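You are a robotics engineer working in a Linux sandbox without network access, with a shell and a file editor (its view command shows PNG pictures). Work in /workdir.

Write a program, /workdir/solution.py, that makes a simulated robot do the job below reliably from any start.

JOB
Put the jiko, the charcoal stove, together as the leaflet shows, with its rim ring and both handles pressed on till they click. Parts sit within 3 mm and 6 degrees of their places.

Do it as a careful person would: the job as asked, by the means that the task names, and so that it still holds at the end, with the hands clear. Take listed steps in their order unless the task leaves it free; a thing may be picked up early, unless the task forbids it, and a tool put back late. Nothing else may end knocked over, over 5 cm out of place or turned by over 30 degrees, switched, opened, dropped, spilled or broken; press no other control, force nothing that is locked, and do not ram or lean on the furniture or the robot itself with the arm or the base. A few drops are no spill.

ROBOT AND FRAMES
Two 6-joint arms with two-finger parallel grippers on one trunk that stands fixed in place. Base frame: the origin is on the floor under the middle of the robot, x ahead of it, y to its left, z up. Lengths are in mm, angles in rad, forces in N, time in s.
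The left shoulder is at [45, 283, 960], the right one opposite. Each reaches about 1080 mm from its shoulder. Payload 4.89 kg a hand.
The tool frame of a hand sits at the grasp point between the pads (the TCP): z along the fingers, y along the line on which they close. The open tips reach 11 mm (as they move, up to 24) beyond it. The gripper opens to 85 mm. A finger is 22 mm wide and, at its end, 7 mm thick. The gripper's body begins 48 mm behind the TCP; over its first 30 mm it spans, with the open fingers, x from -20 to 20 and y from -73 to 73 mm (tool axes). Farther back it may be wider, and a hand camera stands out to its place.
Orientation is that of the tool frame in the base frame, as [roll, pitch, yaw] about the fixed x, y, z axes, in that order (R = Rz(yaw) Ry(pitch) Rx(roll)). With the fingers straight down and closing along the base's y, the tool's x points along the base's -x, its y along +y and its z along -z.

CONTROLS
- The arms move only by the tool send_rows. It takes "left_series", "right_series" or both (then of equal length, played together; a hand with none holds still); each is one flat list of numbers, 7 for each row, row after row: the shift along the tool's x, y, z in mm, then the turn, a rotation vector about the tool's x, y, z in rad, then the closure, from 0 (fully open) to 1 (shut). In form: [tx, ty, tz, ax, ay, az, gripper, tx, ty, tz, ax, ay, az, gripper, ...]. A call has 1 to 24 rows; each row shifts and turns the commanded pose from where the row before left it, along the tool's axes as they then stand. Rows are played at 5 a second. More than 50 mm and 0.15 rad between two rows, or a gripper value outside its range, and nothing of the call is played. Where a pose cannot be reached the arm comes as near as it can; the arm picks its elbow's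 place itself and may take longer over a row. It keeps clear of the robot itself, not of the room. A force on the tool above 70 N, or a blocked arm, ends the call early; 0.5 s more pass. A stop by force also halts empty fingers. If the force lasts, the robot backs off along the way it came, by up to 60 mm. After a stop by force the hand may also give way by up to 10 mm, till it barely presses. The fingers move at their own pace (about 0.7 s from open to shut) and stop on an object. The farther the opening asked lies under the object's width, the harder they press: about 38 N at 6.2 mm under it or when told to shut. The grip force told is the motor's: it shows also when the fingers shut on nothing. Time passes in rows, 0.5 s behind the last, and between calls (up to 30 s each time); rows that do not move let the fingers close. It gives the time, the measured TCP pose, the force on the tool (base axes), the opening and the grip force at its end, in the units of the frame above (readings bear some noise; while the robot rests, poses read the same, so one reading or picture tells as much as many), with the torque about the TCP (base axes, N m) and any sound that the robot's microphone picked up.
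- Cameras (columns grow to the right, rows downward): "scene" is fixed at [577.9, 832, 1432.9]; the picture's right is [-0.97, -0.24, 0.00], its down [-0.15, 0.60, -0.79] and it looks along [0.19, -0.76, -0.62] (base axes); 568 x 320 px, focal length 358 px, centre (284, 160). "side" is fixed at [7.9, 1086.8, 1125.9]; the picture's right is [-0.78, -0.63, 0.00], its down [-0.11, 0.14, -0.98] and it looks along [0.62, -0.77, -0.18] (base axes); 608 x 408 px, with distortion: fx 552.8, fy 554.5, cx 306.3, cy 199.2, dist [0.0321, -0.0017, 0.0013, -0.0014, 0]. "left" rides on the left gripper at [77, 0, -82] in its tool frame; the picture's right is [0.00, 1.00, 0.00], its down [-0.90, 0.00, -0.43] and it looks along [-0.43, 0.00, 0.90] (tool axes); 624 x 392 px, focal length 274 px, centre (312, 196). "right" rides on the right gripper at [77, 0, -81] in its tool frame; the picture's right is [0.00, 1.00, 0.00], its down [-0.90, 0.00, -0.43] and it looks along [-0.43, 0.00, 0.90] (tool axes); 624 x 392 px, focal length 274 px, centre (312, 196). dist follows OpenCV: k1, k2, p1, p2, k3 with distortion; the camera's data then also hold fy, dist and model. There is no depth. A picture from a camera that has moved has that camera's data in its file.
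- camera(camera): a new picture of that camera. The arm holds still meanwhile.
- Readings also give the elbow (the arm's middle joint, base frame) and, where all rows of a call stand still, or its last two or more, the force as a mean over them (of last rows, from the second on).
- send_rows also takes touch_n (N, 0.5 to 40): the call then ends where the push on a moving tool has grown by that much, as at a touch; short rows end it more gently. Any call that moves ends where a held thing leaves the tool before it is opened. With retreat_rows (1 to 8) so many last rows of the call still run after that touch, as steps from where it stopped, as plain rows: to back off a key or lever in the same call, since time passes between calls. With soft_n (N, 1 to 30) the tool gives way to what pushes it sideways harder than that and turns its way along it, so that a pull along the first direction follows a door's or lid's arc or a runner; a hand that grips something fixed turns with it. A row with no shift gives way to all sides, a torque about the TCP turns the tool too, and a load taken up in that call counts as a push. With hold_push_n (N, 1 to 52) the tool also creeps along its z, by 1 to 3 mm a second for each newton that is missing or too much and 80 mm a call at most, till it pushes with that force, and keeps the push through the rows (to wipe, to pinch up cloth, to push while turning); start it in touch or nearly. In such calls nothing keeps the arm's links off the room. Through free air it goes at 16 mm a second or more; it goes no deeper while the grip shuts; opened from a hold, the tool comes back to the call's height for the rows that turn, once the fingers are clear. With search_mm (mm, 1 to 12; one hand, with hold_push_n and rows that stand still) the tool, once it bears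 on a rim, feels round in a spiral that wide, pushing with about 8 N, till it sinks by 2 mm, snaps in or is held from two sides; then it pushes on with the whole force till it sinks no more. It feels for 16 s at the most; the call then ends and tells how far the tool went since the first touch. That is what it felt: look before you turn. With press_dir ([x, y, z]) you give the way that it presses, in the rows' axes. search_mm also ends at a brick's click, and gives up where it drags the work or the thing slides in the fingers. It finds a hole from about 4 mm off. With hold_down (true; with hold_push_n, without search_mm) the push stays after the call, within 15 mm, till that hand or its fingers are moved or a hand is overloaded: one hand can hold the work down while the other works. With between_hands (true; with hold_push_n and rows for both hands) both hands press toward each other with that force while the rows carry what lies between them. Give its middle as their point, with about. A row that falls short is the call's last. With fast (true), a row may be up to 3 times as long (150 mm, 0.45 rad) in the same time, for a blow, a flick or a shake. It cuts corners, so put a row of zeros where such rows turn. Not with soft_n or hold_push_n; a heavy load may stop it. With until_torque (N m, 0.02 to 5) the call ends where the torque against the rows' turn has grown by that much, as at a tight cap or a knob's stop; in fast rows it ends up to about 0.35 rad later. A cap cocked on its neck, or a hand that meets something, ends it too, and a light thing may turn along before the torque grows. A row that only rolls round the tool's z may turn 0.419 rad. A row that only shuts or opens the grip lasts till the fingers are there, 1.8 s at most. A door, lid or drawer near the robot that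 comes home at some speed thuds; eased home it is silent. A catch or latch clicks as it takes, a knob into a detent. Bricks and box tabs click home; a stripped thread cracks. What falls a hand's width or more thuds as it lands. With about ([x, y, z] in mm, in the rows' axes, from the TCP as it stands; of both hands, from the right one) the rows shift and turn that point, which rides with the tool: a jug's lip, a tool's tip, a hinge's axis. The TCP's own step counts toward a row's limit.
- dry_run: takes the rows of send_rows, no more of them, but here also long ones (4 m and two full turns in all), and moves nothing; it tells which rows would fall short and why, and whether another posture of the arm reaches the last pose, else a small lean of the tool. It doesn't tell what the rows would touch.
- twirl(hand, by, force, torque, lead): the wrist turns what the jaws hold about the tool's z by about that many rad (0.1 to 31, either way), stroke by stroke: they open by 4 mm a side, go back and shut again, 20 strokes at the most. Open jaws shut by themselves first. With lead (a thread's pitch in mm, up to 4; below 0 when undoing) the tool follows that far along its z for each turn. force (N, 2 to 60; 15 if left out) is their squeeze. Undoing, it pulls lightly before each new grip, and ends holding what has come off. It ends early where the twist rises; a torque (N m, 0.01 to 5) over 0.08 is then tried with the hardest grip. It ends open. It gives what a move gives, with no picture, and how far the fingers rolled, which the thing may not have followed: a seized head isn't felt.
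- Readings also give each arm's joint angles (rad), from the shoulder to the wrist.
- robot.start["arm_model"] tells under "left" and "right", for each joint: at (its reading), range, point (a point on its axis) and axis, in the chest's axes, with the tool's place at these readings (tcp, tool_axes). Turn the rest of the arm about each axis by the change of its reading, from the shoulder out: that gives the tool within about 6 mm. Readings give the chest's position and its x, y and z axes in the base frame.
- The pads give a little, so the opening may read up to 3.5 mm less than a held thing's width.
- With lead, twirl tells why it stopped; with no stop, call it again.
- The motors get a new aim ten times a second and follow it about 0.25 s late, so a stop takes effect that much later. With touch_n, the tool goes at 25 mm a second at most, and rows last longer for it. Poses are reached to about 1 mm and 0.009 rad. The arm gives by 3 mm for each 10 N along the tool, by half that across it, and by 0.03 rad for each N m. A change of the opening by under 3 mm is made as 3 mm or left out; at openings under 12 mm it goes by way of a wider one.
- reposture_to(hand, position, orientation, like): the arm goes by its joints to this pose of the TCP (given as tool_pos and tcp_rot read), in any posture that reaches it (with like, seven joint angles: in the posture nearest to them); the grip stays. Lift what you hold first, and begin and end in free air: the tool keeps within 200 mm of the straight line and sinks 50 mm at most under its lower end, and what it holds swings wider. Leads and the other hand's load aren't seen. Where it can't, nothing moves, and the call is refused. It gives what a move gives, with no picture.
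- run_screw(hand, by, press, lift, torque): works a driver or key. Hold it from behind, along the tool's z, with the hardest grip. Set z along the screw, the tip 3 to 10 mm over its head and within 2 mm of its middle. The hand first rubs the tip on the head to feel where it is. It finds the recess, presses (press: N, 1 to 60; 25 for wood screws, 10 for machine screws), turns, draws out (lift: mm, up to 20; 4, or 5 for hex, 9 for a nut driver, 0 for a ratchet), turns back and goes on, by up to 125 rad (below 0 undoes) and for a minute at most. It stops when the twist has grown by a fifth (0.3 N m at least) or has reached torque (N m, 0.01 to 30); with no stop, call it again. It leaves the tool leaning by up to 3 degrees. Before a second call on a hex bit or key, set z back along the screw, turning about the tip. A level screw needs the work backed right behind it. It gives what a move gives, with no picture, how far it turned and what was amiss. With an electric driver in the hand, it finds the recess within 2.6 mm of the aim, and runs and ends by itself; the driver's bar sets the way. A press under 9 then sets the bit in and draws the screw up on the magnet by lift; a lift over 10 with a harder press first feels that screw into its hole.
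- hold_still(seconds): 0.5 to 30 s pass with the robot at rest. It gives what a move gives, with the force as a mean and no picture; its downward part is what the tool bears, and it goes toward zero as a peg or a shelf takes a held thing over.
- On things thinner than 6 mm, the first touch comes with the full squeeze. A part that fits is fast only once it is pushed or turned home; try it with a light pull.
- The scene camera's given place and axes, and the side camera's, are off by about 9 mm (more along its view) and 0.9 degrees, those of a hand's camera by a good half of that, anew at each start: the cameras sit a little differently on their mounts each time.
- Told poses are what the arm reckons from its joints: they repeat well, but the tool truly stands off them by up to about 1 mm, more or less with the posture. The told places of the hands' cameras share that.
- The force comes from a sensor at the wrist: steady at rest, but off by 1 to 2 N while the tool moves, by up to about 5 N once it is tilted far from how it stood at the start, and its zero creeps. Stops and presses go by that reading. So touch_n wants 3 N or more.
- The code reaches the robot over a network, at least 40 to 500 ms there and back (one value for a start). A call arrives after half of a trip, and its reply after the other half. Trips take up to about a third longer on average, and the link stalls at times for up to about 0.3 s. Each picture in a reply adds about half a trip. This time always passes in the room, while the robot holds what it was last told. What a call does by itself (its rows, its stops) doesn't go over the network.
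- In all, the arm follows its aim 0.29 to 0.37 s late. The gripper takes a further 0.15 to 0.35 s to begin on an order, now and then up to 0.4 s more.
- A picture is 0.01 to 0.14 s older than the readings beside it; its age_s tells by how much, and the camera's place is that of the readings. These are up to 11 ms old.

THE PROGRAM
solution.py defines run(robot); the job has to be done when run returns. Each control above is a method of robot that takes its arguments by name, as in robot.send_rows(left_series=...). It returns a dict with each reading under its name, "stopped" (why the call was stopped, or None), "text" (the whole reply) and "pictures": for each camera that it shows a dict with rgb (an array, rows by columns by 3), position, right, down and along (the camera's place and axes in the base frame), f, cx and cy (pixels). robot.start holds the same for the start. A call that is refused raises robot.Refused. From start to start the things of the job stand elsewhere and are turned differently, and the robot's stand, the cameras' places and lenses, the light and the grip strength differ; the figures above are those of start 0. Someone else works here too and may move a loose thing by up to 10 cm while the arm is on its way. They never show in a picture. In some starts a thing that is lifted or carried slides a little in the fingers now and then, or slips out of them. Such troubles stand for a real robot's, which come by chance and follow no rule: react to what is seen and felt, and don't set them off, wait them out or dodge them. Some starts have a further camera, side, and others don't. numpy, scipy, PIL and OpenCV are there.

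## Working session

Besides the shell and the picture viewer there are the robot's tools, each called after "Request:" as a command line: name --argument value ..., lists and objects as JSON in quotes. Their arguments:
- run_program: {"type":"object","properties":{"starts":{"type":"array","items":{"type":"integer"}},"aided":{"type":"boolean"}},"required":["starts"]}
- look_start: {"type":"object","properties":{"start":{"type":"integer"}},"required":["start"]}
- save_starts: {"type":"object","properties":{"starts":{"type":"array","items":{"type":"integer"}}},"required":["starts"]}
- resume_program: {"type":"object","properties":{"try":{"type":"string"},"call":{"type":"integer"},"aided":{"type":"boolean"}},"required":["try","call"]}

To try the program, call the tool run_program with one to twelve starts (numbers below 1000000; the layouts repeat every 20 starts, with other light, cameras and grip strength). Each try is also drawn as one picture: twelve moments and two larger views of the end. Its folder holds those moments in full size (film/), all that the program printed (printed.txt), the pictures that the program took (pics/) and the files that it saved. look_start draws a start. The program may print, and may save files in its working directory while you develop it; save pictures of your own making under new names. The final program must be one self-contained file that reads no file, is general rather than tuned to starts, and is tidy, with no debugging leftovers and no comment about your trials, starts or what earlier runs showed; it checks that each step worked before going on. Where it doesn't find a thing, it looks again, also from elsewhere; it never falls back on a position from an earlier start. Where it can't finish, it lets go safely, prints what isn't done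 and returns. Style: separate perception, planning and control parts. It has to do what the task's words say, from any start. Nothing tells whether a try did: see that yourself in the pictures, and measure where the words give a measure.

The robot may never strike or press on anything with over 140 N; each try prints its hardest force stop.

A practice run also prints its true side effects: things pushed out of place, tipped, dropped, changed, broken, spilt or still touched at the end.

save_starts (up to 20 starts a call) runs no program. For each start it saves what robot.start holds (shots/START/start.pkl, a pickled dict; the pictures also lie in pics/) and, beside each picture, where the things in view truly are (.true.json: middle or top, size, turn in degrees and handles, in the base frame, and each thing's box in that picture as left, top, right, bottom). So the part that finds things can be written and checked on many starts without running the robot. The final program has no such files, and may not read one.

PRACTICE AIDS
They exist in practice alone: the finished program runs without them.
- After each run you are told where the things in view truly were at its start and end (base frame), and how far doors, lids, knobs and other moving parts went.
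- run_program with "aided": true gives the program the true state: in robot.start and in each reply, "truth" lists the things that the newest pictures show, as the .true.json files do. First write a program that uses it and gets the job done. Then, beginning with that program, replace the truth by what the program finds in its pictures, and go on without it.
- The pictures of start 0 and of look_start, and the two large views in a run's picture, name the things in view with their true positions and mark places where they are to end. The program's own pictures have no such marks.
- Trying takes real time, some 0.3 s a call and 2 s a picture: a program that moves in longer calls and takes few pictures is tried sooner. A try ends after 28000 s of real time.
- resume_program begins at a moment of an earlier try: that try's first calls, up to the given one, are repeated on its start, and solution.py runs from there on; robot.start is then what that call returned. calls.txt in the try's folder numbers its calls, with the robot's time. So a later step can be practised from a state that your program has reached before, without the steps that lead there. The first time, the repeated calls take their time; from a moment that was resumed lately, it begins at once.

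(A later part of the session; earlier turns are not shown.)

```bash
cd /workdir && cat src/50_planning.py
```

```text
# =====================================================================================
# Planning: free paths, viewpoints, grips and hand-overs
# =====================================================================================

class Obstacles:
    """What one arm has to keep clear of: the table, the far side of the work area, things and the other arm.

    without: things to leave out (with the body, all that is on it);
    partner: the poses of the other arm's tool, if not the one that it has now.
    """

    def __init__(self, world, arm, without=(), partner=None):
        self.world, self.arm, self.table, self.far = world, arm, world.table, world.far
        other = world.other(arm)
        without = [arm.load, *without, *(world.seated() if world.body in without else ())]
        things = [(thing.kind.shape, thing.pose) for thing in world.besides(*without)]
        limbs = [placed for tool in ([other.pose] if partner is None else partner) for placed in other.shapes(tool)]
        loads = [(other.load.kind.shape, tool @ other.hold) for tool in partner or () if other.load is not None]
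        self.opaque = things + limbs
        self.placed = [(shape, inv(place), extra) for group, extra in ((things, 0.0), (limbs, 6.0), (loads, 0.0)) for shape, place in group]
        self.centres = np.array([apply(place, shape.middle) for shape, place in things + limbs + loads])
        self.radii = np.array([shape.radius for shape, _, _ in self.placed])

    def distance(self, points, far=24.0):
        flat = points.reshape(-1, 3)
        height = flat[:, 2] - self.table
        d = np.minimum(np.minimum(height, np.maximum(self.far - flat[:, 0], height - 300)), far)
        for i, near in within(self.centres, self.radii + far, flat):
            shape, back, extra = self.placed[i]
            d[near] = np.minimum(d[near], shape.distance(apply(back, flat[near]), far + extra) - extra)
        return d.reshape(points.shape[:-1])

    def clearance(self, poses, width=None, carried=None, every=1):
        """For each tool pose, the smallest gap left by the hand, the carried points and the links.

        With `every` above one, only so many of the points are tried: a quick upper bound.
        """
        poses = np.reshape(poses, (-1, 4, 4))
        points = hand_points(round(self.arm.width if width is None else width))
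        if carried is not None:
            points = np.concatenate([points, carried])
        centres, radii = self.arm.balls(poses)
        return np.minimum(self.distance(apply_each(poses, points[::every])).min(axis=1),
                          (self.distance(centres, radii.max() + 34.0) - radii - 10).min(axis=1))


def arms_apart(world, arm, poses, partner=None, width=None):
    """The smallest gap between the arm at these tool poses and the other arm."""
    obstacles = Obstacles(world, arm, world.things, partner)
    obstacles.table = -np.inf
    return obstacles.clearance(poses, width, carried_points(arm)).min()


def carried_points(arm):
    return None if arm.load is None else apply(arm.hold, arm.load.kind.shape.skin(8)[0])


def leg_length(a, b):
    """A length (mm) for a move between two sets of arm coordinates; a radian counts as 250 mm."""
    return np.hypot(np.linalg.norm(b[..., :3] - a[..., :3], axis=-1), 250 * np.linalg.norm(b[..., 3:] - a[..., 3:], axis=-1))


def leg_rows(arm, a, b, step):
    """The tool poses, one a row, of a leg that starts and ends gently."""
    for count in itertools.count(max(1, int(leg_length(a, b) / step))):
        pace = np.minimum(np.minimum(np.arange(count), np.arange(count)[::-1]) * 0.35 + 0.3, 1)
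        poses = arm.tool_poses(a + np.outer(np.r_[0, np.cumsum(pace)] / pace.sum(), b - a))
        if (np.array([gap(p, q) for p, q in zip(poses, poses[1:])]) <= (step, step / 6)).all():
            return list(poses[1:])


def plan_route(obstacles, goal, margin=14.0):
    """A free path of the arm from where it is to the goal, as tool poses, or None."""
    arm = obstacles.arm
    carried = carried_points(arm)
    start, end = arm.coordinates([arm.pose, goal])
    room = obstacles.clearance([arm.pose, goal], carried=carried) - 1.5
    least_slack = min(arm.slack([arm.pose, goal]).min(), 0) - 0.04

    def over_table(poses):
        return obstacles.world.margin(apply_each(np.array(poses), carried).mean(axis=1)).min()

    def free(a, b):
        line = np.linspace(a, b, int(leg_length(a, b) / 16) + 2)
        poses = arm.tool_poses(line)
        if arm.slack(poses).min() < least_slack:
            return False
        if carried is not None and over_table(poses) < min(over_table([arm.pose, goal]), 80) - 30:
            return False
        needed = np.minimum(np.minimum(room[0] + 0.1 * leg_length(line, start), room[1] + 0.1 * leg_length(line, end)), margin)
        return all((obstacles.clearance(poses, carried=carried, every=every) >= needed).all() for every in (12, 1))

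    def lifted(point, height, back):
        inward = unit((arm.SHOULDER * arm.mirror.diagonal()[:3] - point[:3]) * [1, 1, 0])
        return np.r_[point[:3] + back * inward + max(0.0, height - point[2]) * Z, point[3:]]

    def detours():
        yield []
        for height, back in itertools.product(obstacles.table + np.array([130, 190, 250, 310, 380]), (0, 70)):
            a, b = lifted(start, height, back), lifted(end, height, back)
            yield from ([a], [b], [a, b])
        dice = np.random.default_rng(0)
        for _ in range(120):
            height = obstacles.table + dice.uniform(200, 420)
            a, b = lifted(start, height, dice.uniform(0, 120)), lifted(end, height, dice.uniform(0, 120))
            middle = a + dice.uniform(0, 1, 6) * (b - a) + np.r_[dice.normal(0, (70, 110, 30)), dice.normal(0, 0.2, 3)]
            yield [a, middle, b][dice.integers(2):2 + dice.integers(2)]

    for vias in detours():
        legs = [(a, b) for a, b in zip([start, *vias], [*vias, end]) if leg_length(a, b) > 0.01]
        if all(free(a, b) for a, b in legs):
            return [p for a, b in legs for p in leg_rows(arm, a, b, 46 if arm.load is None else 32)] or [goal]
    return None


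def plan_view(world, arm, targets, distance, earlier=(), elevations=(80, 60, 42), partner=None):
    """A path to a pose from which the hand's camera sees the target points.

    It looks, as far as it can, across the `earlier` directions of view. Returns None if there is no such pose.
    """
    obstacles = Obstacles(world, arm, partner=partner)
    centre = targets.mean(axis=0)
    aim = turn(X, -9) @ inv(arm.mount)  # puts the target above the fingers in the picture
    choices = list(itertools.product((1.0, 1.3), elevations, range(0, 360, 20), range(0, 360, 45)))
    directions = np.array([-heading(azimuth) * np.cos(np.radians(up)) - Z * np.sin(np.radians(up))
                           for _, up, azimuth, _ in choices])
    poses = np.array([frame(centre - along * distance * scale, along, heading(azimuth + 90)) @ turn(Z, roll) @ aim
                      for (scale, _, azimuth, roll), along in zip(choices, directions)])
    cost = leg_length(arm.coordinates(poses), arm.coordinates(arm.pose)) + 800 * np.array([c[0] for c in choices])
    for along in earlier:
        cost += 25 * np.maximum(0, 55 - np.degrees(np.arccos(np.clip(directions @ along, -1, 1))))
    if earlier:
        cost -= 900 * np.abs(directions @ np.linalg.svd([*earlier, 0.3 * Z])[2][-1])
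    order = np.argsort(cost)
    order = order[arm.slack(poses[order]) > 0.03]
    batches = (order[begin:begin + 30] for begin in range(0, len(order), 30))
    found = []
    for i in (i for batch in batches for i in batch[obstacles.clearance(poses[batch], every=12) > 18]):
        if found and (cost[i] > min(found)[0] and len(found) >= 6 or len(found) >= 100):
            break
        if obstacles.clearance(poses[i])[0] > 18:
            eye = (poses[i] @ arm.mount)[:3, 3]
            seen = unblocked(obstacles.opaque, eye, targets, 12.0).mean()
            found.append((cost[i] + 2500 * (1 - seen), i))
    for _, i in sorted(found)[:4]:
        path = plan_route(obstacles, poses[i])
        if path:
            return path
    return None


def survey_poses(arm, seed):
    """Tool poses from which one hand's camera sees its half of the table from all sides; a seed varies them."""
    poses, dice = [], np.random.default_rng(seed)
    for eye, target in (((600, 480), (790, 430)), ((740, 720), (790, 330)), ((890, 430), (720, 350)),
                        ((800, 270), (830, -30)), ((580, 160), (850, 20)), ((700, 70), (790, 430))):
        eye, target = (np.array([x, y * arm.outward, z]) for (x, y), z in ((eye, 1150.0), (target, 760.0)))
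        if seed:
            eye, target = eye + dice.uniform(-60, 60, 3) * [1, 1, 0], target + dice.uniform(-120, 120, 3) * [1, 1, 0]
        poses.append(frame(eye, target - eye, np.cross(Z, target - eye)) @ inv(arm.mount))
    return [tool for tool in poses if arm.slack(tool)[0] > 0]


def strain(arm, poses, least=0.03):
    """A cost for each tool pose: endless out of reach, rising with the lean and toward the ends of the ranges."""
    flat = np.reshape(poses, (-1, 4, 4))
    slack = arm.slack(flat)
    cost = np.arccos(np.clip(-flat[:, 2, 2], -1, 1)) + 6 * np.maximum(0.3 - slack, 0)
    return np.where(slack > least, cost, np.inf).reshape(np.shape(poses)[:-2])


def crowding(room, least=1.2, enough=6.0):
    """A cost for the smallest of these gaps."""
    room = np.min(room)
    return 2 * max(enough - room, 0) / enough if room >= least else np.inf


def cheapest(costs, surcharge, tries=600):
    """The least total, and its index, of an array of costs and a surcharge that is slow to work out."""
    best = np.inf, None
    for flat in np.argsort(costs, axis=None)[:tries]:
        index = np.unravel_index(flat, costs.shape)
        if costs[index] >= best[0]:
            break
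        best = min(best, (costs[index] + surcharge(*index), index), key=first)
    return best


class Handling:
    """What it costs one arm to handle a thing with each of some grips.

    The costs of reach come as arrays over the grips; those of room, which take longer, for one grip at a time.
    places: the poses through which the thing is taken, from where it is gripped to where it is let go.
    For a part that is in the hand already, less room and reach will do than are planned for beforehand.
    """

    def __init__(self, world, arm, thing, ways, places):
        self.world, self.arm, self.shape, self.grips, self.places = world, arm, world.whole(thing), ways, np.array(places)
        self.tools = np.array([grip.tool for grip in ways])
        self.obstacles = Obstacles(world, arm, [thing], partner=())
        self.taking_room = functools.cache(self.taking_room)
        self.snagged = sum(self.tools[:, :3, 2] @ snag > 0.92 for snag in thing.snags)
        self.least_room, self.least_slack = (-2.0, -0.04) if thing is arm.load else (0.5, 0.04)

    def taking(self):
        poses = self.places[:, None] @ self.tools
        poses = np.concatenate([poses, poses[[0, -1]] @ shift(z=-STANDOFF)])
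        return strain(self.arm, poses).max(axis=0) + [grip.cost for grip in self.grips] + 1.5 * self.snagged

    def own_room(self, n):
        """The gap between the open hand and the thing itself."""
        grip = self.grips[n]
        points = apply_each(grip.approach(), hand_points(round(grip.opening)))
        return self.shape.distance(points.reshape(-1, 3)).min() if grip.width else np.inf

    def taking_room(self, n):
        grip, clearance = self.grips[n], self.obstacles.clearance
        cost = crowding(clearance(self.places @ grip.tool, grip.width))
        for place in self.places[[0, -1]][:len(self.places)]:
            cost = cost if np.isinf(cost) else max(cost, crowding(clearance(place @ grip.approach(), grip.opening)))
        return cost if np.isinf(cost) else cost + crowding(self.own_room(n))

    def seating(self, seat):
        """The costs of reach for each grip and each of the seat's poses."""
        poses = (self.world.body.pose @ seat.stations()[[0, -1], None] @ seat.poses)[:, None] @ self.tools[:, None]
        starts = self.arm.coordinates(self.places[0] @ self.tools)[:, None]
        travel = leg_length(starts, self.arm.coordinates(poses[0]).reshape(*poses.shape[1:3], 6)) / 700
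        unfit = [[0 if grip.for_seating else np.inf] for grip in self.grips]
        return strain(self.arm, np.concatenate([poses, poses[1:] @ shift(z=-STANDOFF)]), self.least_slack).max(axis=0) + travel + unfit

    def seating_room(self, seat, n, m):
        grip, places = self.grips[n], self.world.body.pose @ seat.stations() @ seat.poses[m]
        cost = crowding(self.obstacles.clearance(places[-1] @ grip.approach(), grip.opening), self.least_room)
        if np.isfinite(cost):
            cost = max(cost, crowding(self.obstacles.clearance(places @ grip.tool, grip.width), self.least_room))
        blockers = [(seat.kind.shape, np.eye(4)), (fingers_shape(round(grip.width)), grip.tool)]
        return cost + 0.7 * (not unblocked(blockers, (grip.tool @ self.arm.mount)[:3, 3], seat.tip[None], 14.0)[0])

    def best_seating(self, seat, n=0):
        return cheapest(self.seating(seat)[n], functools.partial(self.seating_room, seat, n))


class Fitting:
    """The way of an arm's load into its seat, to the given pose in the body's frame, by the latest measurements."""

    def __init__(self, world, arm, seat, place):
        self.world, self.arm, self.seat, self.place = world, arm, seat, place

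    def tool(self, back, above=0.0):
        """The tool's pose with the part this far before its place."""
        return self.world.body.pose @ self.seat.before(back, above) @ self.place @ self.arm.grip.tool

    def course(self):
        """The tool's poses from before the opening till it has let go and drawn back."""
        end = self.tool(self.seat.short)
        return [self.tool(self.seat.start), end, end @ shift(z=-STANDOFF)]

    @property
    def tip(self):
        return apply(self.arm.hold, self.seat.tip)

    @property
    def way(self):
        return self.world.body.pose[:3, :3] @ self.seat.way

    @property
    def remaining(self):
        return (apply(self.tool(0), self.tip) - apply(self.arm.pose, self.tip)) @ self.way


def plan_seating(world, arm, seat):
    """The pose, in the body's frame, in which the arm can seat its load as it holds it; or None."""
    index = Handling(world, arm, arm.load, [arm.grip], [arm.load.pose]).best_seating(seat)[1]
    return None if index is None else seat.poses[index]


def plan_pick(world, thing, seat, leeway=0.0):
    """An arm and a grip with which to seat the part or, failing that, to hand it over; or None.

    leeway: how far the finger tips may stop short where they meet what the part lies on.
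    """
    handlings = [Handling(world, arm, thing, thing.kind.grips, [shift(z=leeway) @ thing.pose]) for arm in world.arms]
    taking = np.array([handling.taking() for handling in handlings])

    def seating_room(a, n, m):
        cost = handlings[a].taking_room(n)
        return cost if np.isinf(cost) else cost + handlings[a].seating_room(seat, n, m)

    index = cheapest(taking[..., None] + [handling.seating(seat) for handling in handlings], seating_room, 3000)[1]
    if index is not None:
        return world.arms[index[0]], thing.kind.grips[index[1]]
    order = (np.unravel_index(flat, taking.shape) for flat in np.argsort(taking, axis=None)[:np.isfinite(taking).sum()])
    free = ((world.arms[a], thing.kind.grips[n]) for a, n in order if np.isfinite(handlings[a].taking_room(n)))
    return next((choice for choice in itertools.islice(free, 40) if plan_handover(world, *choice, thing, seat)), None)


def plan_handover(world, giver, given, thing, seat):
    """Where to hold out a part that is held with the given grip, and the grip for the other hand; or None."""
    taker = world.other(giver)
    handling = Handling(world, taker, thing, [grip for grip in thing.kind.grips if grip.for_seating], [thing.pose])
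    seating = handling.seating(seat)
    spread_of_hands = np.arccos(np.clip(handling.tools[:, :3, 2] @ given.tool[:3, 2], -1, 1))
    costs = seating.min(axis=1) + [grip.cost for grip in handling.grips] + np.abs(spread_of_hands - 1.7)
    meetings = {}

    def surcharge(n):
        grip = handling.grips[n]
        points = apply_each(inv(given.tool) @ grip.approach(), hand_points(round(grip.opening))).reshape(-1, 3)
        cost = crowding(hand_shape(round(given.opening)).distance(points), 3, 10)
        if np.isfinite(cost):
            cost += crowding(handling.own_room(n))
        if np.isfinite(cost):
            cost += cheapest(seating[n], functools.partial(handling.seating_room, seat, n))[0] - seating[n].min()
        if np.isfinite(cost):
            meetings[n] = plan_meeting(world, thing, {giver: given, taker: grip})
            cost += 0 if meetings[n] is not None else np.inf
        return cost

    index = cheapest(costs, surcharge, 150)[1]
    return None if index is None else (meetings[index[0]], handling.grips[index[0]])


def plan_meeting(world, thing, hands):
    """A pose of the part, low over the table, at which both arms can hold it with their grips; or None."""
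    left, right = (hands[arm].tool[:3, 2] for arm in world.arms)
    into_v = inv(frame(thing.kind.shape.middle, right - left, right + left + 1e-3))
    spots = itertools.product(world.top.low[0] + np.array([110, 190]), range(-360, 361, 90), world.table + np.array([130, 200, 280]))
    turns = [turn(Z, yaw) @ turn(Y, pitch) @ turn(X, roll) @ frame((0, 0, 0), Y, -Z) @ into_v
             for yaw, pitch, roll in itertools.product((0, -30, 30), (0, -30, -60), (0, -20, 20))]
    places = (np.array([pose(spot) for spot in spots])[:, None] @ turns).reshape(-1, 4, 4)
    costs = sum(strain(arm, places[:, None] @ grip.approach()[[0, -1]]).max(axis=1) for arm, grip in hands.items())
    obstacles = {arm: Obstacles(world, arm, [thing], partner=()) for arm in hands}
    skin = thing.kind.shape.skin(8)[0]

    def room(i):
        for arm, grip in hands.items():
            if obstacles[arm].clearance(places[i] @ grip.approach(), grip.opening, apply(inv(grip.tool), skin)).min() < 16:
                return np.inf
        return 0 if links_apart({arm: places[i] @ grip.tool for arm, grip in hands.items()}) > 25 else np.inf

    index = cheapest(costs + (places[:, 2, 3] - world.table) / 100, room, 120)[1]
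    return None if index is None else places[index]


def links_apart(tools):
    """The smallest gap between the links of the two arms with their tools at these poses."""
    (a, radii_a), (b, radii_b) = (arm.balls(tool) for arm, tool in tools.items())
    return (cdist(a[0], b[0]) - radii_a[:, None] - radii_b).min()


def plan_hands(world, thing, ways, places, count):
    """Grips, by arm, for one hand or for two on opposite sides that follow a thing through the places; or None."""
    handlings = [Handling(world, arm, thing, ways, places) for arm in world.arms]
    costs = np.array([handling.taking() for handling in handlings])
    if count == 1:
        index = cheapest(costs, lambda a, n: handlings[a].taking_room(n))[1]
        return None if index is None else {world.arms[index[0]]: ways[index[1]]}
    points = np.array([grip.point[:2] for grip in ways])
    pairs = np.array([(n, m) for n in np.flatnonzero(np.isfinite(costs[0]))
                      for m in np.flatnonzero(np.isfinite(costs[1]) & (np.abs(points + points[n]).max(axis=1) < 1))], int).reshape(-1, 2)

    def room(i):
        n, m = pairs[i]
        cost = handlings[0].taking_room(n) + handlings[1].taking_room(m)
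        for place in places if np.isfinite(cost) else ():
            apart = arms_apart(world, world.arms[0], place @ ways[n].approach()[[0, -1]], [place @ ways[m].tool], ways[n].opening)
            cost = max(cost, crowding(apart, 8, 20))
        return cost

    index = cheapest(costs[0, pairs[:, 0]] + costs[1, pairs[:, 1]], room, 3000)[1]
    return None if index is None else {arm: ways[n] for arm, n in zip(world.arms, pairs[index])}


def plan_stand(world):
    """Where the body should stand: near the robot, its mouth toward it and room all round. None if it does."""
    body = world.body
    obstacles = Obstacles(world, world.arms[0], [body], partner=())
    obstacles.table = -np.inf
    runway = Shape(box(-45, 45, -300, -105, 4, 60)).skin(15)[0]
    points = np.concatenate([BODY_SHAPE.skin(15)[0], runway])

    def distance_cost(place):
        return (abs(place[0, 3] - world.top.low[0] - 215) + 0.4 * abs(place[1, 3])
                + 2 * max(abs(wrap(bearing(place[:3, 0]) + 90)) - 8, 0))

    def room_cost(place):
        room = obstacles.distance(apply(place, points), 60.0).min()
        return 2 * (60 - room) if room > 8 else np.inf

    places = [shift(world.top.low[0] + x, y, world.table) @ turn(Z, -90)
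              for x in range(190, 320, 25) for y in range(-220, 221, 20)]
    cost, index = cheapest(np.array([distance_cost(place) for place in places]), lambda i: room_cost(places[i]))
    return None if distance_cost(body.pose) + room_cost(body.pose) <= cost + 40 else places[index[0]]


def plan_carry(world, goal):
    """Poses that take the body to the goal, or as far toward it as one grip allows, and the two grips; or None."""
    start = world.body.pose
    obstacles = Obstacles(world, world.arms[0], [world.body], partner=())
    obstacles.table = -np.inf
    skin = BODY_SHAPE.skin(15)[0]
    rotation = wrap(bearing(goal[:3, 0]) - bearing(start[:3, 0]))
    for most, share in itertools.product((100, 65, 45, 25, 0), (1.0, 0.5)):
        degrees, move = np.clip(rotation, -most, most), share * (goal[:3, 3] - start[:3, 3])
        count = int(max(abs(degrees) / 4, np.linalg.norm(move) / 10)) + 2
        places = np.array([pose(s * move) @ start @ turn(Z, s * degrees) for s in np.linspace(0, 1, count)])
        room = obstacles.distance(apply_each(places, skin)).min(axis=1)
        if room.min() > min(room[0] - 1, 5):
            hands = plan_hands(world, world.body, BODY.grips, places[[0, count // 2, -1]], 2)
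            if hands:
                return places, hands
    return None


def plan_exit(world, arm):
    """The tool pose to which a part is drawn clear of where it lay: upward, or along itself out of a socket."""
    for seat in SEATS:
        depth = seat.depth(world.on_body(arm.load)) if seat.kind is arm.load.kind else 0
        if depth:
            return pose(world.body.pose[:3, :3] @ seat.before(depth + 15)[:3, 3]) @ arm.pose
    obstacles, carried = Obstacles(world, arm), carried_points(arm)
    exits = [np.array([pose(way * share) @ arm.pose for share in (0.1, 0.2, 0.4, 0.7, 1.0)])
             for way in (45 * Z, 45 * arm.load.pose[:3, 2], 45 * Z - 25 * arm.pose[:3, 2])]
    merits = [obstacles.clearance(poses, carried=carried).min() - 1.5 * i - 100 * (arm.slack(poses).min() < 0)
              for i, poses in enumerate(exits)]
    return exits[np.argmax(merits)][-1]


def plan_set_down(world, arm):
    """A path that takes the load to just over a free spot of the table, or None."""
    obstacles, carried = Obstacles(world, arm), carried_points(arm)
    lowest = apply(arm.pose, np.concatenate([carried, hand_points(round(arm.width))]))[:, 2].min()
    moves = np.array(list(itertools.product(range(-300, 301, 30), range(-600, 601, 30), [world.table + 25 - lowest], (0, -45, 45, -90, 90))))
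    poses = np.array([pose(move[:3]) @ about(arm.load.middle, turn(Z, move[3])) @ arm.pose for move in moves])
    margins = world.margin(apply_each(poses, carried[::len(carried) // 12])).reshape(len(poses), -1).min(axis=1)
    costs = np.where((margins > 50) & (arm.slack(poses) > 0.03), np.linalg.norm(moves[:, [0, 1, 3]], axis=1), np.inf)
    free = (poses[i] for i in np.argsort(costs)[:np.isfinite(costs).sum()] if obstacles.clearance(poses[i], carried=carried)[0] > 14)
    return next(filter(None, (plan_route(obstacles, goal, 8.0) for goal in itertools.islice(free, 0, 40, 10))), None)
```

```bash
cd /workdir && cat src/60_control.py dev/wrap.py dev/fin.py dev/S.sh
```

```text
# =====================================================================================
# Control: the only part that talks to the robot
# =====================================================================================

class Driver:
    """Plays tool paths, works the grippers and keeps the arms' readings up to date."""

    def __init__(self, robot):
        self.robot = robot
        self.arms = [Arm("left"), Arm("right")]
        self.clicked = False  # whether a click was heard since this was last cleared, and no pop after it
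        self.read(robot.start)
        for arm in self.arms:
            arm.closure = float(np.clip(1 - arm.width / FULL_OPENING, 0, 1))
            photo = self.photo(arm)
            arm.mount = inv(arm.pose) @ frame(photo["position"], photo["along"], photo["right"])

    def read(self, reply):
        for arm in self.arms:
            arm.pose = pose(reply[f"{arm.side}_tool_pos"],
                            Rotation.from_euler("xyz", reply[f"{arm.side}_tcp_rot"]).as_matrix())
            arm.width = float(np.clip(reply[f"{arm.side}_width"], 0, FULL_OPENING))
            arm.force = np.array(reply[f"{arm.side}_force"], float)
            if arm.load is not None:
                arm.load.pose = arm.pose @ arm.hold
        heard = str(reply.get("heard", ""))
        self.clicked = "pop" not in heard and (self.clicked or "snap" in heard or "click" in heard)

    def photo(self, arm):
        return self.robot.camera(camera=arm.side)["pictures"][arm.side]

    def play(self, paths, **options):
        """Runs each arm through its tool poses, one a row. Returns why it stopped early, or None."""
        count = max(map(len, paths.values()))
        rows = {}
        for arm, poses in paths.items():
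            poses = [arm.pose, *poses, *[poses[-1]] * (count - len(poses))]
            rows[arm] = [[*untwist(inv(a) @ b), arm.closure] for a, b in zip(poses, poses[1:])]
        for begin in range(0, count, 24):
            series = {f"{arm.side}_series": [float(v) for row in rows[arm][begin:begin + 24] for v in row] for arm in rows}
            try:
                reply = self.robot.send_rows(**series, **options)
            except self.robot.Refused as refusal:
                raise Setback(f"a move was refused: {refusal}") from None
            self.read(reply)
            for arm in self.arms:
                if arm.load is not None and not arm.grip.is_filled(arm.width):
                    raise Setback(f"the {arm.load.kind.name} left the {arm.side} hand")
            if reply["stopped"]:
                return reply["stopped"]
        return None

    def set_openings(self, widths):
        """Opens or shuts the hands, given by arm, and waits for the fingers."""
        closures = {arm: float(np.clip(1 - width / FULL_OPENING, 0, 1)) for arm, width in widths.items()}
        changed = [arm for arm in closures if abs(closures[arm] - arm.closure) > 0.01]
        for arm in changed:
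            arm.closure = closures[arm]
        if changed:
            self.play({arm: [arm.pose] * 4 for arm in changed})

    def slide(self, goals, step=10.0, **options):
        """Moves straight to the goals, at most `step` mm a row. Returns why it stopped early, or None."""
        gaps = np.array([gap(arm.pose, goal) for arm, goal in goals.items()])
        count = int(max(gaps[:, 0].max() / step, gaps[:, 1].max() / min(step / 2, 6))) + 1
        paths = {arm: [blend(arm.pose, goal, min(i + 1, count) / count) for i in range(count + 1)] for arm, goal in goals.items()}
        return self.play(paths, **options)

    def settle(self, arm, goal, point=(0, 0, 0), touch=6.0):
        """Moves straight to a goal close by, then takes up what a point of the tool's frame is still off."""
        stopped = self.slide({arm: goal}, touch_n=touch) if gap(arm.pose, goal)[1] > 0.6 else None
        for _ in range(3):
            miss = apply(goal, point) - apply(arm.pose, point)
            if stopped or np.linalg.norm(miss) < 0.35:
                break
            stopped = self.slide({arm: pose(miss) @ arm.pose}, touch_n=touch)
        if stopped:
            raise Setback(f"the {arm.side} hand met something: {stopped}")

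    def follow(self, arm, path):
        """Runs through a path in free air and comes to rest at its end."""
        stopped = self.play({arm: [*path, path[-1]]})
        if not stopped and gap(arm.pose, path[-1])[0] > 2.5:
            stopped = self.slide({arm: path[-1]})
        if stopped:
            raise Setback(f"the {arm.side} arm was stopped on its way: {stopped}")

    def push(self, arm, way, force, **options):
        """Creeps along a direction till the tool pushes with this force."""
        self.play({arm: [arm.pose] * 2}, hold_push_n=force, press_dir=[float(v) for v in arm.pose[:3, :3].T @ way], **options)

    def press(self, arms, way, most):
        """Pushes along a direction, a little harder at a time, till it clicks or each hand gives `most` N; then lets up."""
        free = {arm: arm.force for arm in arms}

        def pushes():
            return {arm: (free[arm] - arm.force) @ way for arm in arms}

        for _ in range(14):
            going = [arm for arm, push in pushes().items() if push < most]
            if self.clicked or not going or self.slide({arm: pose(2.5 * way) @ arm.pose for arm in going}):
                break
        for _ in range(4):  # in steps, since a pull on a gripped part would undo its click
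            goals = {arm: pose(-way * (push - 2) / (2 * STIFFNESS)) @ arm.pose for arm, push in pushes().items() if push > 6}
            if goals:
                self.slide(goals)

    def relax(self, arm, free):
        """Gives way to the level push on the tool, till the force reads as it did in free air."""
        for _ in range(3):
            push = (arm.force - free) * [1, 1, 0]
            if np.linalg.norm(push) > 3:
                self.slide({arm: pose(push / (3 * STIFFNESS)) @ arm.pose})




# ---- development wrapper
import pickle,time,glob,os,traceback
np.set_printoptions(precision=1,suppress=True,linewidth=200)
ALLK=[BODY,PAN,LINER,GRATE,RING,REST,HANDLE,*BOARDS]
NAMES=dict(zip(ALLK,['jiko body','ash pan','clay liner','iron grate','rim ring','pot rest','wooden handle','liner board','rim board']))
MID={BODY:(0,6.9,59),PAN:(0,51.5,19),HANDLE:(0,0,-21)}
D=type('D',(),dict(t=0.,calls=0,truth=[],pics=[],log=[],job=None,depth=0,seen={},step=-1))
def say(*a):
    with open('log.txt','a') as f: print(f'[{D.calls:3d} {D.t:5.0f}s cpu{time.process_time():4.0f}]',*a,file=f)
    if 'SETBACK' in str(a[0]): print(D.calls,*a[1:],flush=True)
def terr(th):
    n=NAMES.get(th.kind); c=apply(th.pose,np.array(MID.get(th.kind,th.kind.shape.middle))); ts=[t for t in D.truth if t['name']==n]
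    if not ts: return f'at {c}'
    t=min(ts,key=lambda t:np.linalg.norm(c-t['centre']))
    return f"err {c-t['centre']} yaw {0 if th.kind.is_round else wrap(bearing(th.pose[:3,0])-t['yaw']):.0f} tilt {angle_between(th.pose[:3,2],Z):.0f}/{t['tilt']}"
def snapshot(w):
    return dict(things=[(ALLK.index(t.kind),t.pose,None if t.seat is None else SEATS.index(t.seat),t.clicked) for t in w.things],table=w.table,top=w.top.a,far=w.far,
        arms=[dict(pose=a.pose,width=a.width,closure=a.closure,mount=a.mount,table_colour=a.table_colour,load=w.things.index(a.load) if a.load in w.things else None,grip=dict(vars(a.grip)) if a.grip else None) for a in w.arms])
def restore(w,s):
    w.things=[]
    for k,p,seat,c in s['things']:
        t=Thing(ALLK[k],p); t.seat=None if seat is None else SEATS[seat]; t.clicked=c; w.things.append(t)
    w.body=next((t for t in w.things if t.kind is BODY),None); w.table=s['table']; w.top=Prism([s['top']],-1,0); w.far=s['far']
    for a,d in zip(w.arms,s['arms']):
        vars(a).update(d); a.load=None if d['load'] is None else w.things[d['load']]
        if d['grip']: a.grip=Grip.__new__(Grip); vars(a.grip).update(d['grip'])
class Spy:
    def __init__(s,r): s.r=r; s.start=r.start; s.Refused=r.Refused
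    def __getattr__(s,name):
        def f(**k):
            D.calls+=1; r=getattr(s.r,name)(**k); D.t=r.get('t',D.t)
            if name=='camera':
                D.truth=list({(t['name'],tuple(t['centre'])):t for t in [u for u in D.truth if D.seen.get(id(u),-9)>=D.calls-2]+list(r.get('truth',[]))}.values())
                for t in r.get('truth',[]): D.seen[id(t)]=D.calls
                D.npic=getattr(D,'npic',0)+1
            elif r.get('stopped') or r.get('heard'):
                h=[h for h in('left','right') if h+'_series' in k]
                say('      ',str(r.get('stopped')).replace('the force on the tool changed by as much as was asked; the commanded pose now lies on the row','TOUCH').split("'s line")[0][:160],'| heard',r.get('heard'),*[f"{x[0]} {np.array(r[x+'_tool_pos'])} F{np.array(r[x+'_force'])} w{r[x+'_width']}" for x in h])
            return r
        return f
_pi=Picture.__init__
def _init(s,photo,arm,arms):
    _pi(s,photo,arm,arms); s.id=len(D.pics)
    D.pics.append(dict(n=D.npic,call=D.calls,side=arm.side,arms=[(a.pose,a.width) for a in arms],cam={k:v for k,v in photo.items() if k!='rgb'},truth=D.truth))
Picture.__init__=_init
_acc=World.accept
def _accept(s,thing,tries):
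    old=thing.pose; r=_acc(s,thing,tries); g=gap(old@pose(thing.kind.shape.middle),thing.pose@pose(thing.kind.shape.middle))
    say(f'    see {thing.kind.name:10s}',' '.join(f'{a:.0f}/{b:.2f}' for a,b,_ in tries),f'moved {g[0]:.1f}mm {g[1]:.1f}d',terr(thing)); return r
World.accept=_accept
_add=World.add
def _add2(s,search,found):
    for a,b,t in found: say(f'    found {t.kind.name:10s} {a:.0f}/{b:.2f}',terr(t))
    _add(s,search,found)
World.add=_add2
def logged(name):
    f=getattr(World,name)
    def g(s,*a):
        def enc(x):
            if isinstance(x,Picture): return ('pic',x.id)
            if isinstance(x,Thing): return ('thing',s.things.index(x))
            if isinstance(x,Kind): return ('kind',ALLK.index(x))
            if isinstance(x,(list,tuple)): return [enc(y) for y in x]
            return x
        D.log.append(dict(name=name,call=D.calls,args=enc(a),state=snapshot(s)))
        old=[t.pose for t in a[0]] if name=='refine' else 0
        r=f(s,*a)
        if name=='refine':
            for t,o in zip(a[0],old):
                m=pose(t.kind.shape.middle); g=gap(o@m,t.pose@m); say(f'    fine {t.kind.name:9s} moved {g[0]:.1f}mm {g[1]:.1f}d',terr(t),'SEAT %.1fmm %.1fd '%t.seat.error(s.on_body(t))+str(apply(s.on_body(t),t.kind.shape.middle)-apply(t.seat.poses[0],t.kind.shape.middle)) if t.seat else '')
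        return r
    setattr(World,name,g)
for _n in 'read_scene look_for locate locate_body track refine'.split(): logged(_n)
def desc(arm,T): return f"{arm.side[0]} {T[:3,3]} lean {angle_between(T[:3,2],-Z):.0f} slack {arm.slack(T)[0]:.2f}"
def save(): pickle.dump(dict(pics=D.pics,log=D.log),open('log.pkl','wb'))
def keep(job): pickle.dump(dict(snapshot(job.world),t=D.t,step=D.step,surveys=1),open(f'state_{D.calls}.pkl','wb')); save()
def traced(cls,name,before=None,after=None):
    f=getattr(cls,name)
    def g(s,*a,**k):
        say(f'  {name}',before(s,*a) if before else '')
        try: r=f(s,*a,**k)
        except Setback as e:
            if not hasattr(e,'told'): e.told=1; say('  SETBACK',e)
            raise
        except Exception as e:
            if not hasattr(e,'told'): e.told=1; say('  SETBACK EXC',traceback.format_exc())
            raise
        if after: after(s,r,*a)
        return r
    setattr(cls,name,g)
traced(Job,'close_in',lambda s,t,h,*a:t.kind.name+' '+' | '.join(f'w{g.width:.0f} pt{g.point} '+desc(a,t.pose@g.tool) for a,g in h.items()),lambda s,r,t,h,*a:say('    widths',[a.width for a in h],[np.round(untwist(inv(t.pose@g.tool)@a.pose)[:3],1) for a,g in h.items()]))
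traced(Job,'insert',lambda s,f:(keep(s),setattr(D,'fit',f),desc(f.arm,f.tool(0)))[2])
traced(Job,'aim',None,lambda s,r,f:say('    aimed',f.arm.pose[:3,3],'remaining %.1f'%f.remaining))
traced(Driver,'push',lambda s,a,w,f:f'{f} remaining {D.fit.remaining:.1f}',lambda s,r,a,*k:say(f'    pushed: remaining {D.fit.remaining:.1f}',a.pose[:3,3],a.force))
traced(Job,'hand_over',lambda s,*a:keep(s) or ''); traced(Job,'press_home'); traced(Job,'check'); traced(Job,'set_down'); traced(Job,'find_body'); traced(Job,'survey')
traced(Job,'let_go',lambda s,h:' '.join(f'{a.side[0]} {a.pose[:3,3]} F{a.force} w{a.width}'+(f' remaining {D.fit.remaining:.1f}' if hasattr(D,'fit') and D.fit.arm is a and a.load and a.load.kind is D.fit.seat.kind else '') for a in h))
traced(Job,'fill',lambda s,seat:(setattr(D,'step',SEATS.index(seat)),keep(s),f'======== {seat.kind.name} {SEATS.index(seat)}')[2])
traced(Job,'stand_body',lambda s:(keep(s),'========')[1]); traced(Job,'read_scene')
traced(Driver,'press',None,lambda s,r,*a:say('    clicked',s.clicked)); traced(Job,'review'); traced(Job,'recover')
_run=Job.run
def run(robot):
    D.t=robot.start.get('t',0); state=None
    if D.t>1:
        for f in sorted(glob.glob('/workdir/runs/*/state_*.pkl')):
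            s=pickle.load(open(f,'rb'))
            if abs(s['t']-D.t)<6 and all(np.linalg.norm(d['pose'][:3,3]-robot.start[h+'_tool_pos'])<1 for d,h in zip(s['arms'],('left','right'))): state=s; print('resumed from',f)
    D.job=job=Job(Spy(robot))
    if state:
        restore(job.world,state); job.read_scene=lambda:None; next(job.surveys)
        if state['step']>=0: job.stand_body=lambda:vars(job).pop('stand_body') and None
        fill=job.fill; job.fill=lambda seat:fill(seat) if SEATS.index(seat)>=state['step'] else None
    try: job.run()
    except Exception: traceback.print_exc(); print(traceback.format_exc())
    save(); import resource; say('END rss',resource.getrusage(0).ru_maxrss//1024)
# true end offsets from the last truth seen in the log's pictures
import sys,pickle,numpy as np,glob
def show(name,T):
    b=T['jiko body'][0]; y=np.radians(b['yaw']); R=np.array([[np.cos(y),-np.sin(y)],[np.sin(y),np.cos(y)]]); ax=np.array(b['centre'][:2])-R@[0,6.9]
    if 'rim ring' in T and abs(T['rim ring'][0]['centre'][2]-864)<3: ax=(ax+T['rim ring'][0]['centre'][:2])/2
    want={'ash pan':[(0,-53.5,765)],'clay liner':[(0,0,837)],'iron grate':[(0,0,827)],'rim ring':[(0,0,864)],'pot rest':[(85*np.cos(a),85*np.sin(a),861) for a in np.radians([90,210,330])],'wooden handle':[(128.2,0,844),(-128.2,0,844)]}
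    s=f'{name:14s}'
    for k,ws in want.items():
        for t in T.get(k,[]):
            c=np.r_[R.T@(np.array(t['centre'][:2])-ax),t['centre'][2]]; d=min((c-w for w in ws),key=np.linalg.norm)
            s+=f" {k.split()[-1][:4]}({d[0]:.1f},{d[1]:.1f},{d[2]:.0f}|{t['tilt']})"+('!!' if np.linalg.norm(d)>2.8 else '')
    print(s)
if __name__=='__main__':
  for f in sorted(glob.glob(f'/workdir/runs/{sys.argv[1]}*/log.pkl')):
    T={}
    for p in pickle.load(open(f,'rb'))['pics'][-4:]:
        new={}
        for t in p['truth']: new.setdefault(t['name'],[]).append(t)
        for k,v in new.items():
            if len(v)>=len(T.get(k,[])): T[k]=v
    if 'jiko body' in T: show(f.split('/')[-2],T)
S () 
{ 
    awk -v a=$2 -v b=$3 '{n=substr($0,2,3)+0} n>=a&&n<=b' runs/$1/log.txt | grep -v "see body\|fine body" | cut -c1-190 | sed 's/ cpu *[0-9]*\]/]/; s/stopped in row//; s/the commanded pose is now the measured one//; s/  */ /g'
}
```

```bash
cd /workdir && cat src/70_job.py
```

```text
# =====================================================================================
# The job
# =====================================================================================

ATTEMPTS = 10  # for each step


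class Job:
    """Works through the leaflet. A step that meets a setback is taken up again from how things then stand."""

    def __init__(self, robot):
        self.driver = Driver(robot)
        self.arms = self.driver.arms
        self.world = World(self.arms)
        self.surveys = itertools.count()

    # ----- moving through free air

    def park(self, arm):
        goal = pose((600, 520 * arm.outward, 1090), DOWN)
        if arm.load is None and gap(arm.pose, goal)[0] > 10:
            path = plan_route(Obstacles(self.world, arm), goal)
            if path:
                self.driver.follow(arm, path)

    def go(self, arm, goal, then=()):
        """Takes the tool to the goal. The other arm makes way if need be, also for the poses that come then."""
        other = self.world.other(arm)
        if arms_apart(self.world, arm, [goal, *then]) < 14:
            self.park(other)
        path = plan_route(Obstacles(self.world, arm), goal)
        if path is None:
            self.park(other)
            path = plan_route(Obstacles(self.world, arm), goal) or plan_route(Obstacles(self.world, arm), goal, 5.0)
        if path is None:
            raise Setback(f"there is no free way for the {arm.side} arm")
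        self.driver.follow(arm, path)

    def back_out(self, arms, distance=STANDOFF):
        self.driver.slide({arm: arm.pose @ shift(z=-distance) for arm in arms}, step=15.0, touch_n=12.0)

    def rise(self):
        """Lifts the hands, with their loads, higher than anything of the job stands."""
        for arm in self.arms:
            lowest = min(arm.pose[2, 3] - 25, np.inf if arm.load is None else arm.load.points(300)[:, 2].min())
            if lowest < self.world.table + 165:
                self.driver.slide({arm: shift(z=self.world.table + 170 - lowest) @ arm.pose}, touch_n=12.0)

    # ----- looking

    def picture(self, arm):
        return Picture(self.driver.photo(arm), arm, self.arms)

    def survey(self):
        """Pictures of the whole table, from other places each time."""
        pictures, seed = [], next(self.surveys)
        for arm in self.arms:
            for tool in survey_poses(arm, seed):
                self.go(arm, tool)
                pictures.append(self.picture(arm))
        return pictures

    def views(self, targets, distance, count=2, pictures=()):
        """Pictures of the target points from different sides, by the nearer hand that is free, after any that are given."""
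        centre = targets.mean(axis=0)
        arms = sorted((arm for arm in self.arms if arm.load is None), key=lambda arm: -arm.outward * centre[1])
        pictures = list(pictures)
        for _ in range(count):
            earlier = [unit(centre - picture.camera[:3, 3]) for picture in pictures]
            for arm in arms:
                path = plan_view(self.world, arm, targets, distance, earlier)
                if path:
                    self.driver.follow(arm, path)
                    pictures.append(self.picture(arm))
                    break
        if not pictures:
            raise Setback("there is no free place to look from")
        return pictures

    def watch(self, holder, seat, poses, pictures=()):
        """Brings the free hand's camera to see the seat's opening, keeping clear of the holder at the poses.

        It looks from the side or, if there are pictures already, from where they do not.
        """
        world, arm = self.world, self.world.other(holder)
        targets = apply(world.body.pose @ seat.poses[0], seat.tip + np.outer(seat.start + np.array([-10, 0, 15, 35]), -seat.way))
        earlier = [unit(targets[0] - camera[:3, 3]) for camera in [p.camera for p in pictures] or [holder.pose @ holder.mount]]
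        elevations = (70, 50, 30) if pictures else (50, 35, 20)
        path = plan_view(world, arm, targets, 140 + 0.6 * seat.kind.shape.radius, earlier, elevations, [holder.pose, *poses])
        if path:
            self.driver.follow(arm, path)

    def find_body(self):
        self.rise()
        for distance in (300, 360):
            if self.world.locate_body(self.views(self.world.body.points(), distance, 3)):
                return
        raise Setback("the body is not to be seen")

    def fetch(self, seat):
        """A loose part for this seat, measured from close by, and the pictures of it. One that lies on the stove comes first."""
        world, kind = self.world, seat.kind
        if not world.loose(kind):
            world.look_for([kind], self.survey())
        if not world.loose(kind):
            raise Setback(f"no {kind.name} is to be seen")
        thing = min(world.loose(kind), key=lambda thing: (not world.is_over_body(thing), thing.tries,
                                                          np.linalg.norm(thing.middle - world.body.middle)))
        thing.tries += 1
        for _ in range(3):
            believed = thing.middle
            pictures = self.views(thing.points(), 150 + 0.8 * kind.shape.radius)
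            if not world.locate(thing, pictures):
                break
            if np.linalg.norm(thing.middle - believed) < 25:
                world.look_for(PARTS, pictures, thing.middle)
                return thing, pictures
        pictures = self.views(thing.points(), 340, 3)
        world.things.remove(thing)
        world.look_for([kind], pictures, thing.middle, 260.0)
        raise Setback(f"the {kind.name} was not where it was last seen")

    # ----- gripping

    def close_in(self, thing, hands, earlier=()):
        """Grips a thing with the hands (a grip for each arm), after a last look from close by.

        earlier: the pictures in which it was measured on the way here.
        """
        world, driver = self.world, self.driver
        driver.set_openings({arm: grip.opening for arm, grip in hands.items()})
        self.stand_off(thing, hands)
        pictures = [self.picture(arm) for arm in (*hands, *(arm for arm in self.arms if arm.load is thing))]
        believed, middle = thing.pose, thing.middle
        if not world.track(thing, pictures) or np.linalg.norm(thing.middle - middle) > 8:
            raise Setback(f"the {thing.kind.name} has been moved")
        if earlier:
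            world.move(thing, believed)
        world.refine([thing], [*pictures, *earlier])
        for arm, grip in hands.items():
            driver.settle(arm, thing.pose @ grip.tool @ shift(z=-28))
        driver.slide({arm: thing.pose @ grip.tool for arm, grip in hands.items()}, step=5.0, touch_n=4.5)
        if any(gap(arm.pose, thing.pose @ grip.tool)[0] > 3.5 for arm, grip in hands.items()):
            self.back_out(hands)
            raise Setback(f"a finger met something on its way to the {thing.kind.name}")
        driver.set_openings(dict.fromkeys(hands, 0.0))
        if not all(grip.is_filled(arm.width) and arm.width < grip.width + 5 for arm, grip in hands.items()):
            self.let_go(hands)
            raise Setback(f"the {thing.kind.name} was not gripped as meant")

    def stand_off(self, thing, hands):
        """Brings the hands to where they stand off before their grips."""
        for arm, grip in hands.items():
            self.go(arm, thing.pose @ grip.approach()[-1], thing.pose @ grip.approach())

    def let_go(self, hands):
        """Opens the hands, a little at first so that what they held settles gently, and draws them back."""
        for arm in hands:
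            arm.load = None
        self.driver.set_openings({arm: min(grip.width + 5, grip.opening) for arm, grip in hands.items()})
        self.driver.set_openings({arm: grip.opening for arm, grip in hands.items()})
        self.back_out(hands)

    def take_up(self, arm, thing, grip):
        arm.load, arm.grip = thing, copy.copy(grip)

    def pick(self, seat):
        """Takes up a part for the seat, unless it is found to lie there already."""
        thing, pictures = self.fetch(seat)
        if seat.holds(self.world.on_body(thing)):
            thing.seat = seat
            return
        choice = plan_pick(self.world, thing, seat) or plan_pick(self.world, thing, seat, 2.5)
        if choice is None:
            self.stand_body()
            raise Setback(f"no grip reaches the {thing.kind.name}")
        arm, grip = choice
        thing.snags.append(grip.tool[:3, 2])
        self.close_in(thing, {arm: grip}, pictures)
        thing.snags.clear()
        self.take_up(arm, thing, grip)
        if self.driver.slide({arm: plan_exit(self.world, arm)}, step=6.0, touch_n=18.0):
            self.let_go({arm: grip})
            raise Setback(f"the {thing.kind.name} is caught on something")
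        self.world.track(thing, [self.picture(arm)])

    def hand_over(self, giver, seat):
        """Passes the load to the other hand, in a grip with which it can be seated. Gives that arm."""
        thing, given, taker = giver.load, giver.grip, self.world.other(giver)
        plan = plan_handover(self.world, giver, given, thing, seat)
        if plan is None:
            self.set_down(giver)
            raise Setback(f"the {thing.kind.name} can't be seated as it is held")
        place, grip = plan
        self.go(giver, place @ given.tool)
        self.close_in(thing, {taker: grip})
        self.take_up(taker, thing, grip)
        self.let_go({giver: given})
        return taker

    def set_down(self, arm):
        """Puts the load on a free spot of the table."""
        path = plan_set_down(self.world, arm)
        if path is None:
            self.park(self.world.other(arm))
            self.driver.slide({arm: plan_exit(self.world, arm)}, step=6.0, touch_n=8.0)
            raise Setback(f"there is no place to put the {arm.load.kind.name} down")
        self.driver.follow(arm, path)
        self.driver.slide({arm: shift(z=-40) @ arm.pose}, step=3.0, touch_n=4.0)
        self.let_go({arm: arm.grip})

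    # ----- the steps

    def read_scene(self):
        world = self.world
        world.read_scene(self.survey())
        if world.body is None:
            raise Setback("the body is not to be seen")
        if any(map(world.missing, PARTS)):
            world.look_for(PARTS, self.survey())

    def stand_body(self):
        """Carries the body, with both hands, to where its mouth faces the robot and all of it is in reach."""
        world = self.world
        for _ in range(6):
            goal = plan_stand(world)
            plan = None if goal is None else plan_carry(world, goal)
            if plan is None:
                return
            places, hands = plan
            self.close_in(world.body, hands)
            places = pose(world.body.pose[:3, 3] - places[0][:3, 3]) @ places
            holds = {arm: inv(places[0]) @ arm.pose for arm in hands}
            lifts = np.r_[2, 5, 8, np.full(len(places) + 1, 11.0)]
            stages = [places[0]] * 3 + [*places, places[-1]]
            self.driver.play({arm: [shift(z=lift) @ place @ hold for lift, place in zip(lifts, stages)] for arm, hold in holds.items()})
            self.driver.slide({arm: shift(z=-11) @ arm.pose for arm in hands}, step=2.5)
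            arm = self.arms[0]
            world.move(world.body, arm.pose @ inv(holds[arm]))
            self.let_go(hands)
            if not world.track(world.body, [self.picture(arm) for arm in hands]):
                self.find_body()

    def measure_load(self, arm, pictures):
        """Measures the held part and the body against each other."""
        world, thing = self.world, arm.load
        if not world.track(world.body, pictures):
            raise Setback("the body has been moved")
        if not world.track(thing, pictures):
            world.locate(thing, [pictures[0], *self.views(thing.points(), 150 + 0.8 * thing.kind.shape.radius)])
            raise Setback(f"the {thing.kind.name} has shifted in the hand")
        world.refine([thing, world.body], pictures)

    def aim(self, fitting):
        """Brings the held part to just before its opening, measured from three sides."""
        arm, seat, other = fitting.arm, fitting.seat, self.world.other(fitting.arm)
        self.go(arm, fitting.tool(seat.start, seat.hover), fitting.course())
        self.watch(arm, seat, fitting.course())
        self.measure_load(arm, [self.picture(arm), self.picture(other)])
        if np.any(np.greater(gap(arm.pose, fitting.tool(seat.start, seat.hover)), (15, 8))):
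            raise Setback(f"the {seat.kind.name} has shifted")
        self.driver.settle(arm, fitting.tool(seat.start), fitting.tip)
        pictures = [self.picture(arm), self.picture(other)]
        self.watch(arm, seat, fitting.course(), pictures)
        self.measure_load(arm, [*pictures, self.picture(other)])
        self.driver.settle(arm, fitting.tool(seat.entry + 4), fitting.tip)

    def insert(self, fitting):
        """Eases the held part into its seat and lets go of it; if it does not go in, draws it out again."""
        driver, arm, seat, thing = self.driver, fitting.arm, fitting.seat, fitting.arm.load

        def advance(distance, **options):
            driver.slide({arm: pose(distance * fitting.way) @ arm.pose}, **options)

        self.aim(fitting)
        free, driver.clicked = arm.force, False
        advance(min(fitting.remaining + 2, 45), step=2.5, touch_n=4.5)
        if seat.play is not None and fitting.remaining > seat.entry - 9:
            driver.push(arm, fitting.way, 8.0, search_mm=4.0)
            driver.relax(arm, free)
        for _ in range(4):
            if seat.short + 2 < fitting.remaining < max(seat.entry - 9, 7):
                advance(fitting.remaining + 2, step=4.0, touch_n=6.0, soft_n=2.0)
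        if fitting.remaining > seat.short + 4:
            advance(fitting.remaining - seat.start - 2, step=6.0, touch_n=15.0)
            raise Setback(f"the {thing.kind.name} did not go in")
        if seat.lift:
            driver.push(arm, fitting.way, 4.0)
            driver.slide({arm: shift(z=-seat.lift) @ arm.pose}, step=1.5, touch_n=3.5)
        if seat.hands == 1:
            driver.press([arm], fitting.way, 28.0)
        driver.relax(arm, free)
        thing.seat = seat
        self.let_go({arm: arm.grip})
        thing.pose, thing.clicked = self.world.body.pose @ fitting.place, bool(seat.presses) and driver.clicked

    def press_home(self, thing):
        """Presses a part with the shut finger tips till it clicks."""
        seat, driver = thing.seat, self.driver
        hands = plan_hands(self.world, thing, seat.presses, [thing.pose], seat.hands)
        if hands is None:
            self.stand_body()
            raise Setback(f"the {thing.kind.name} is out of reach for pressing")
        driver.clicked = False
        driver.set_openings(dict.fromkeys(hands, 0.0))
        self.stand_off(thing, hands)
        for arm, grip in hands.items():
            driver.settle(arm, shift(z=12) @ thing.pose @ grip.tool)
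            driver.slide({arm: shift(z=-18) @ arm.pose}, step=2.5, touch_n=3.5)
        driver.press(list(hands), -Z, 28.0)
        thing.clicked = driver.clicked
        self.back_out(hands)

    def inspect(self, thing, pictures):
        """Whether the pictures show the part in its place."""
        world = self.world
        if not (world.track(world.body, pictures) and world.track(thing, pictures)):
            return False
        world.refine([thing, world.body], pictures)
        return thing.seat.holds(world.on_body(thing))

    def check(self, thing):
        """Makes sure by eye that a part is in its place. One that is not, and has not clicked, counts as loose again."""
        distance = 160 + 0.8 * thing.kind.shape.radius
        if self.inspect(thing, self.views(thing.points(), distance, 1, [self.picture(arm) for arm in self.arms])):
            return
        self.find_body()
        if not self.inspect(thing, self.views(thing.points(), distance, 3)) and not thing.clicked:
            thing.seat, thing.tries = None, -1
            raise Setback(f"the {thing.kind.name} is not in its place")

    def holder(self):
        return next((arm for arm in self.arms if arm.load is not None), None)

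    def fill(self, seat):
        """Takes the step of the leaflet that fills this seat, or what is left of it."""
        world = self.world
        if world.occupant(seat) is None and self.holder() is None:
            self.pick(seat)
        if world.occupant(seat) is None:
            arm = self.holder()
            place = plan_seating(world, arm, seat)
            if place is None:
                arm = self.hand_over(arm, seat)
                place = plan_seating(world, arm, seat)
            if place is None:
                raise Setback(f"the {seat.kind.name} can't be seated as it is held")
            self.insert(Fitting(world, arm, seat, place))
        thing = world.occupant(seat)
        self.check(thing)
        if seat.presses and not thing.clicked:
            self.press_home(thing)
            self.check(thing)
            if not thing.clicked:
                raise Setback(f"the {thing.kind.name} did not click")

    def review(self):
        """A last look at the stove. A part that only rests in a socket and has since left its place is fitted again."""
        pictures = self.views(self.world.body.points(), 280, 4)
        for seat in SEATS:
            thing = self.world.occupant(seat)
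            if seat.play is not None and not seat.presses and (thing is None or not self.inspect(thing, pictures)):
                self.fill(seat)

    def recover(self):
        """After a setback: gives up a part that has left its hand, and finds the body again if it was lost."""
        for arm in self.arms:
            if arm.load is not None and not arm.grip.is_filled(arm.width):
                thing, arm.load = arm.load, None
                self.world.let_fall(thing)
                self.rise()
        if self.world.body is not None and self.world.body.lost:
            self.find_body()

    def attempt(self, step, *arguments):
        """Tries a step till it works. Gives the last setback if it never does."""
        trouble = None
        for _ in range(ATTEMPTS):
            try:
                if trouble:
                    self.recover()
                return step(*arguments)
            except (Setback, ValueError, IndexError, cv2.error) as setback:  # the last three: pictures that make no sense
                trouble = setback
        return trouble

    def leave(self, arm):
        if arm.load is not None:
            self.set_down(arm)
        self.park(arm)

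    def run(self):
        steps = [("finding the parts", self.read_scene), ("standing the body within reach", self.stand_body),
                 *((f"fitting the {seat.name}", functools.partial(self.fill, seat)) for seat in SEATS),
                 ("the last look", self.review)]
        for number, (_, step) in enumerate(steps):
            trouble = self.attempt(step)
            if trouble:
                print(f"Not done: {', '.join(name for name, _ in steps[number:])}. Last setback: {trouble}.")
                break
        for arm in sorted(self.arms, key=lambda arm: arm.load is None):
            self.attempt(self.leave, arm)


def run(robot):
    Job(robot).run()
```

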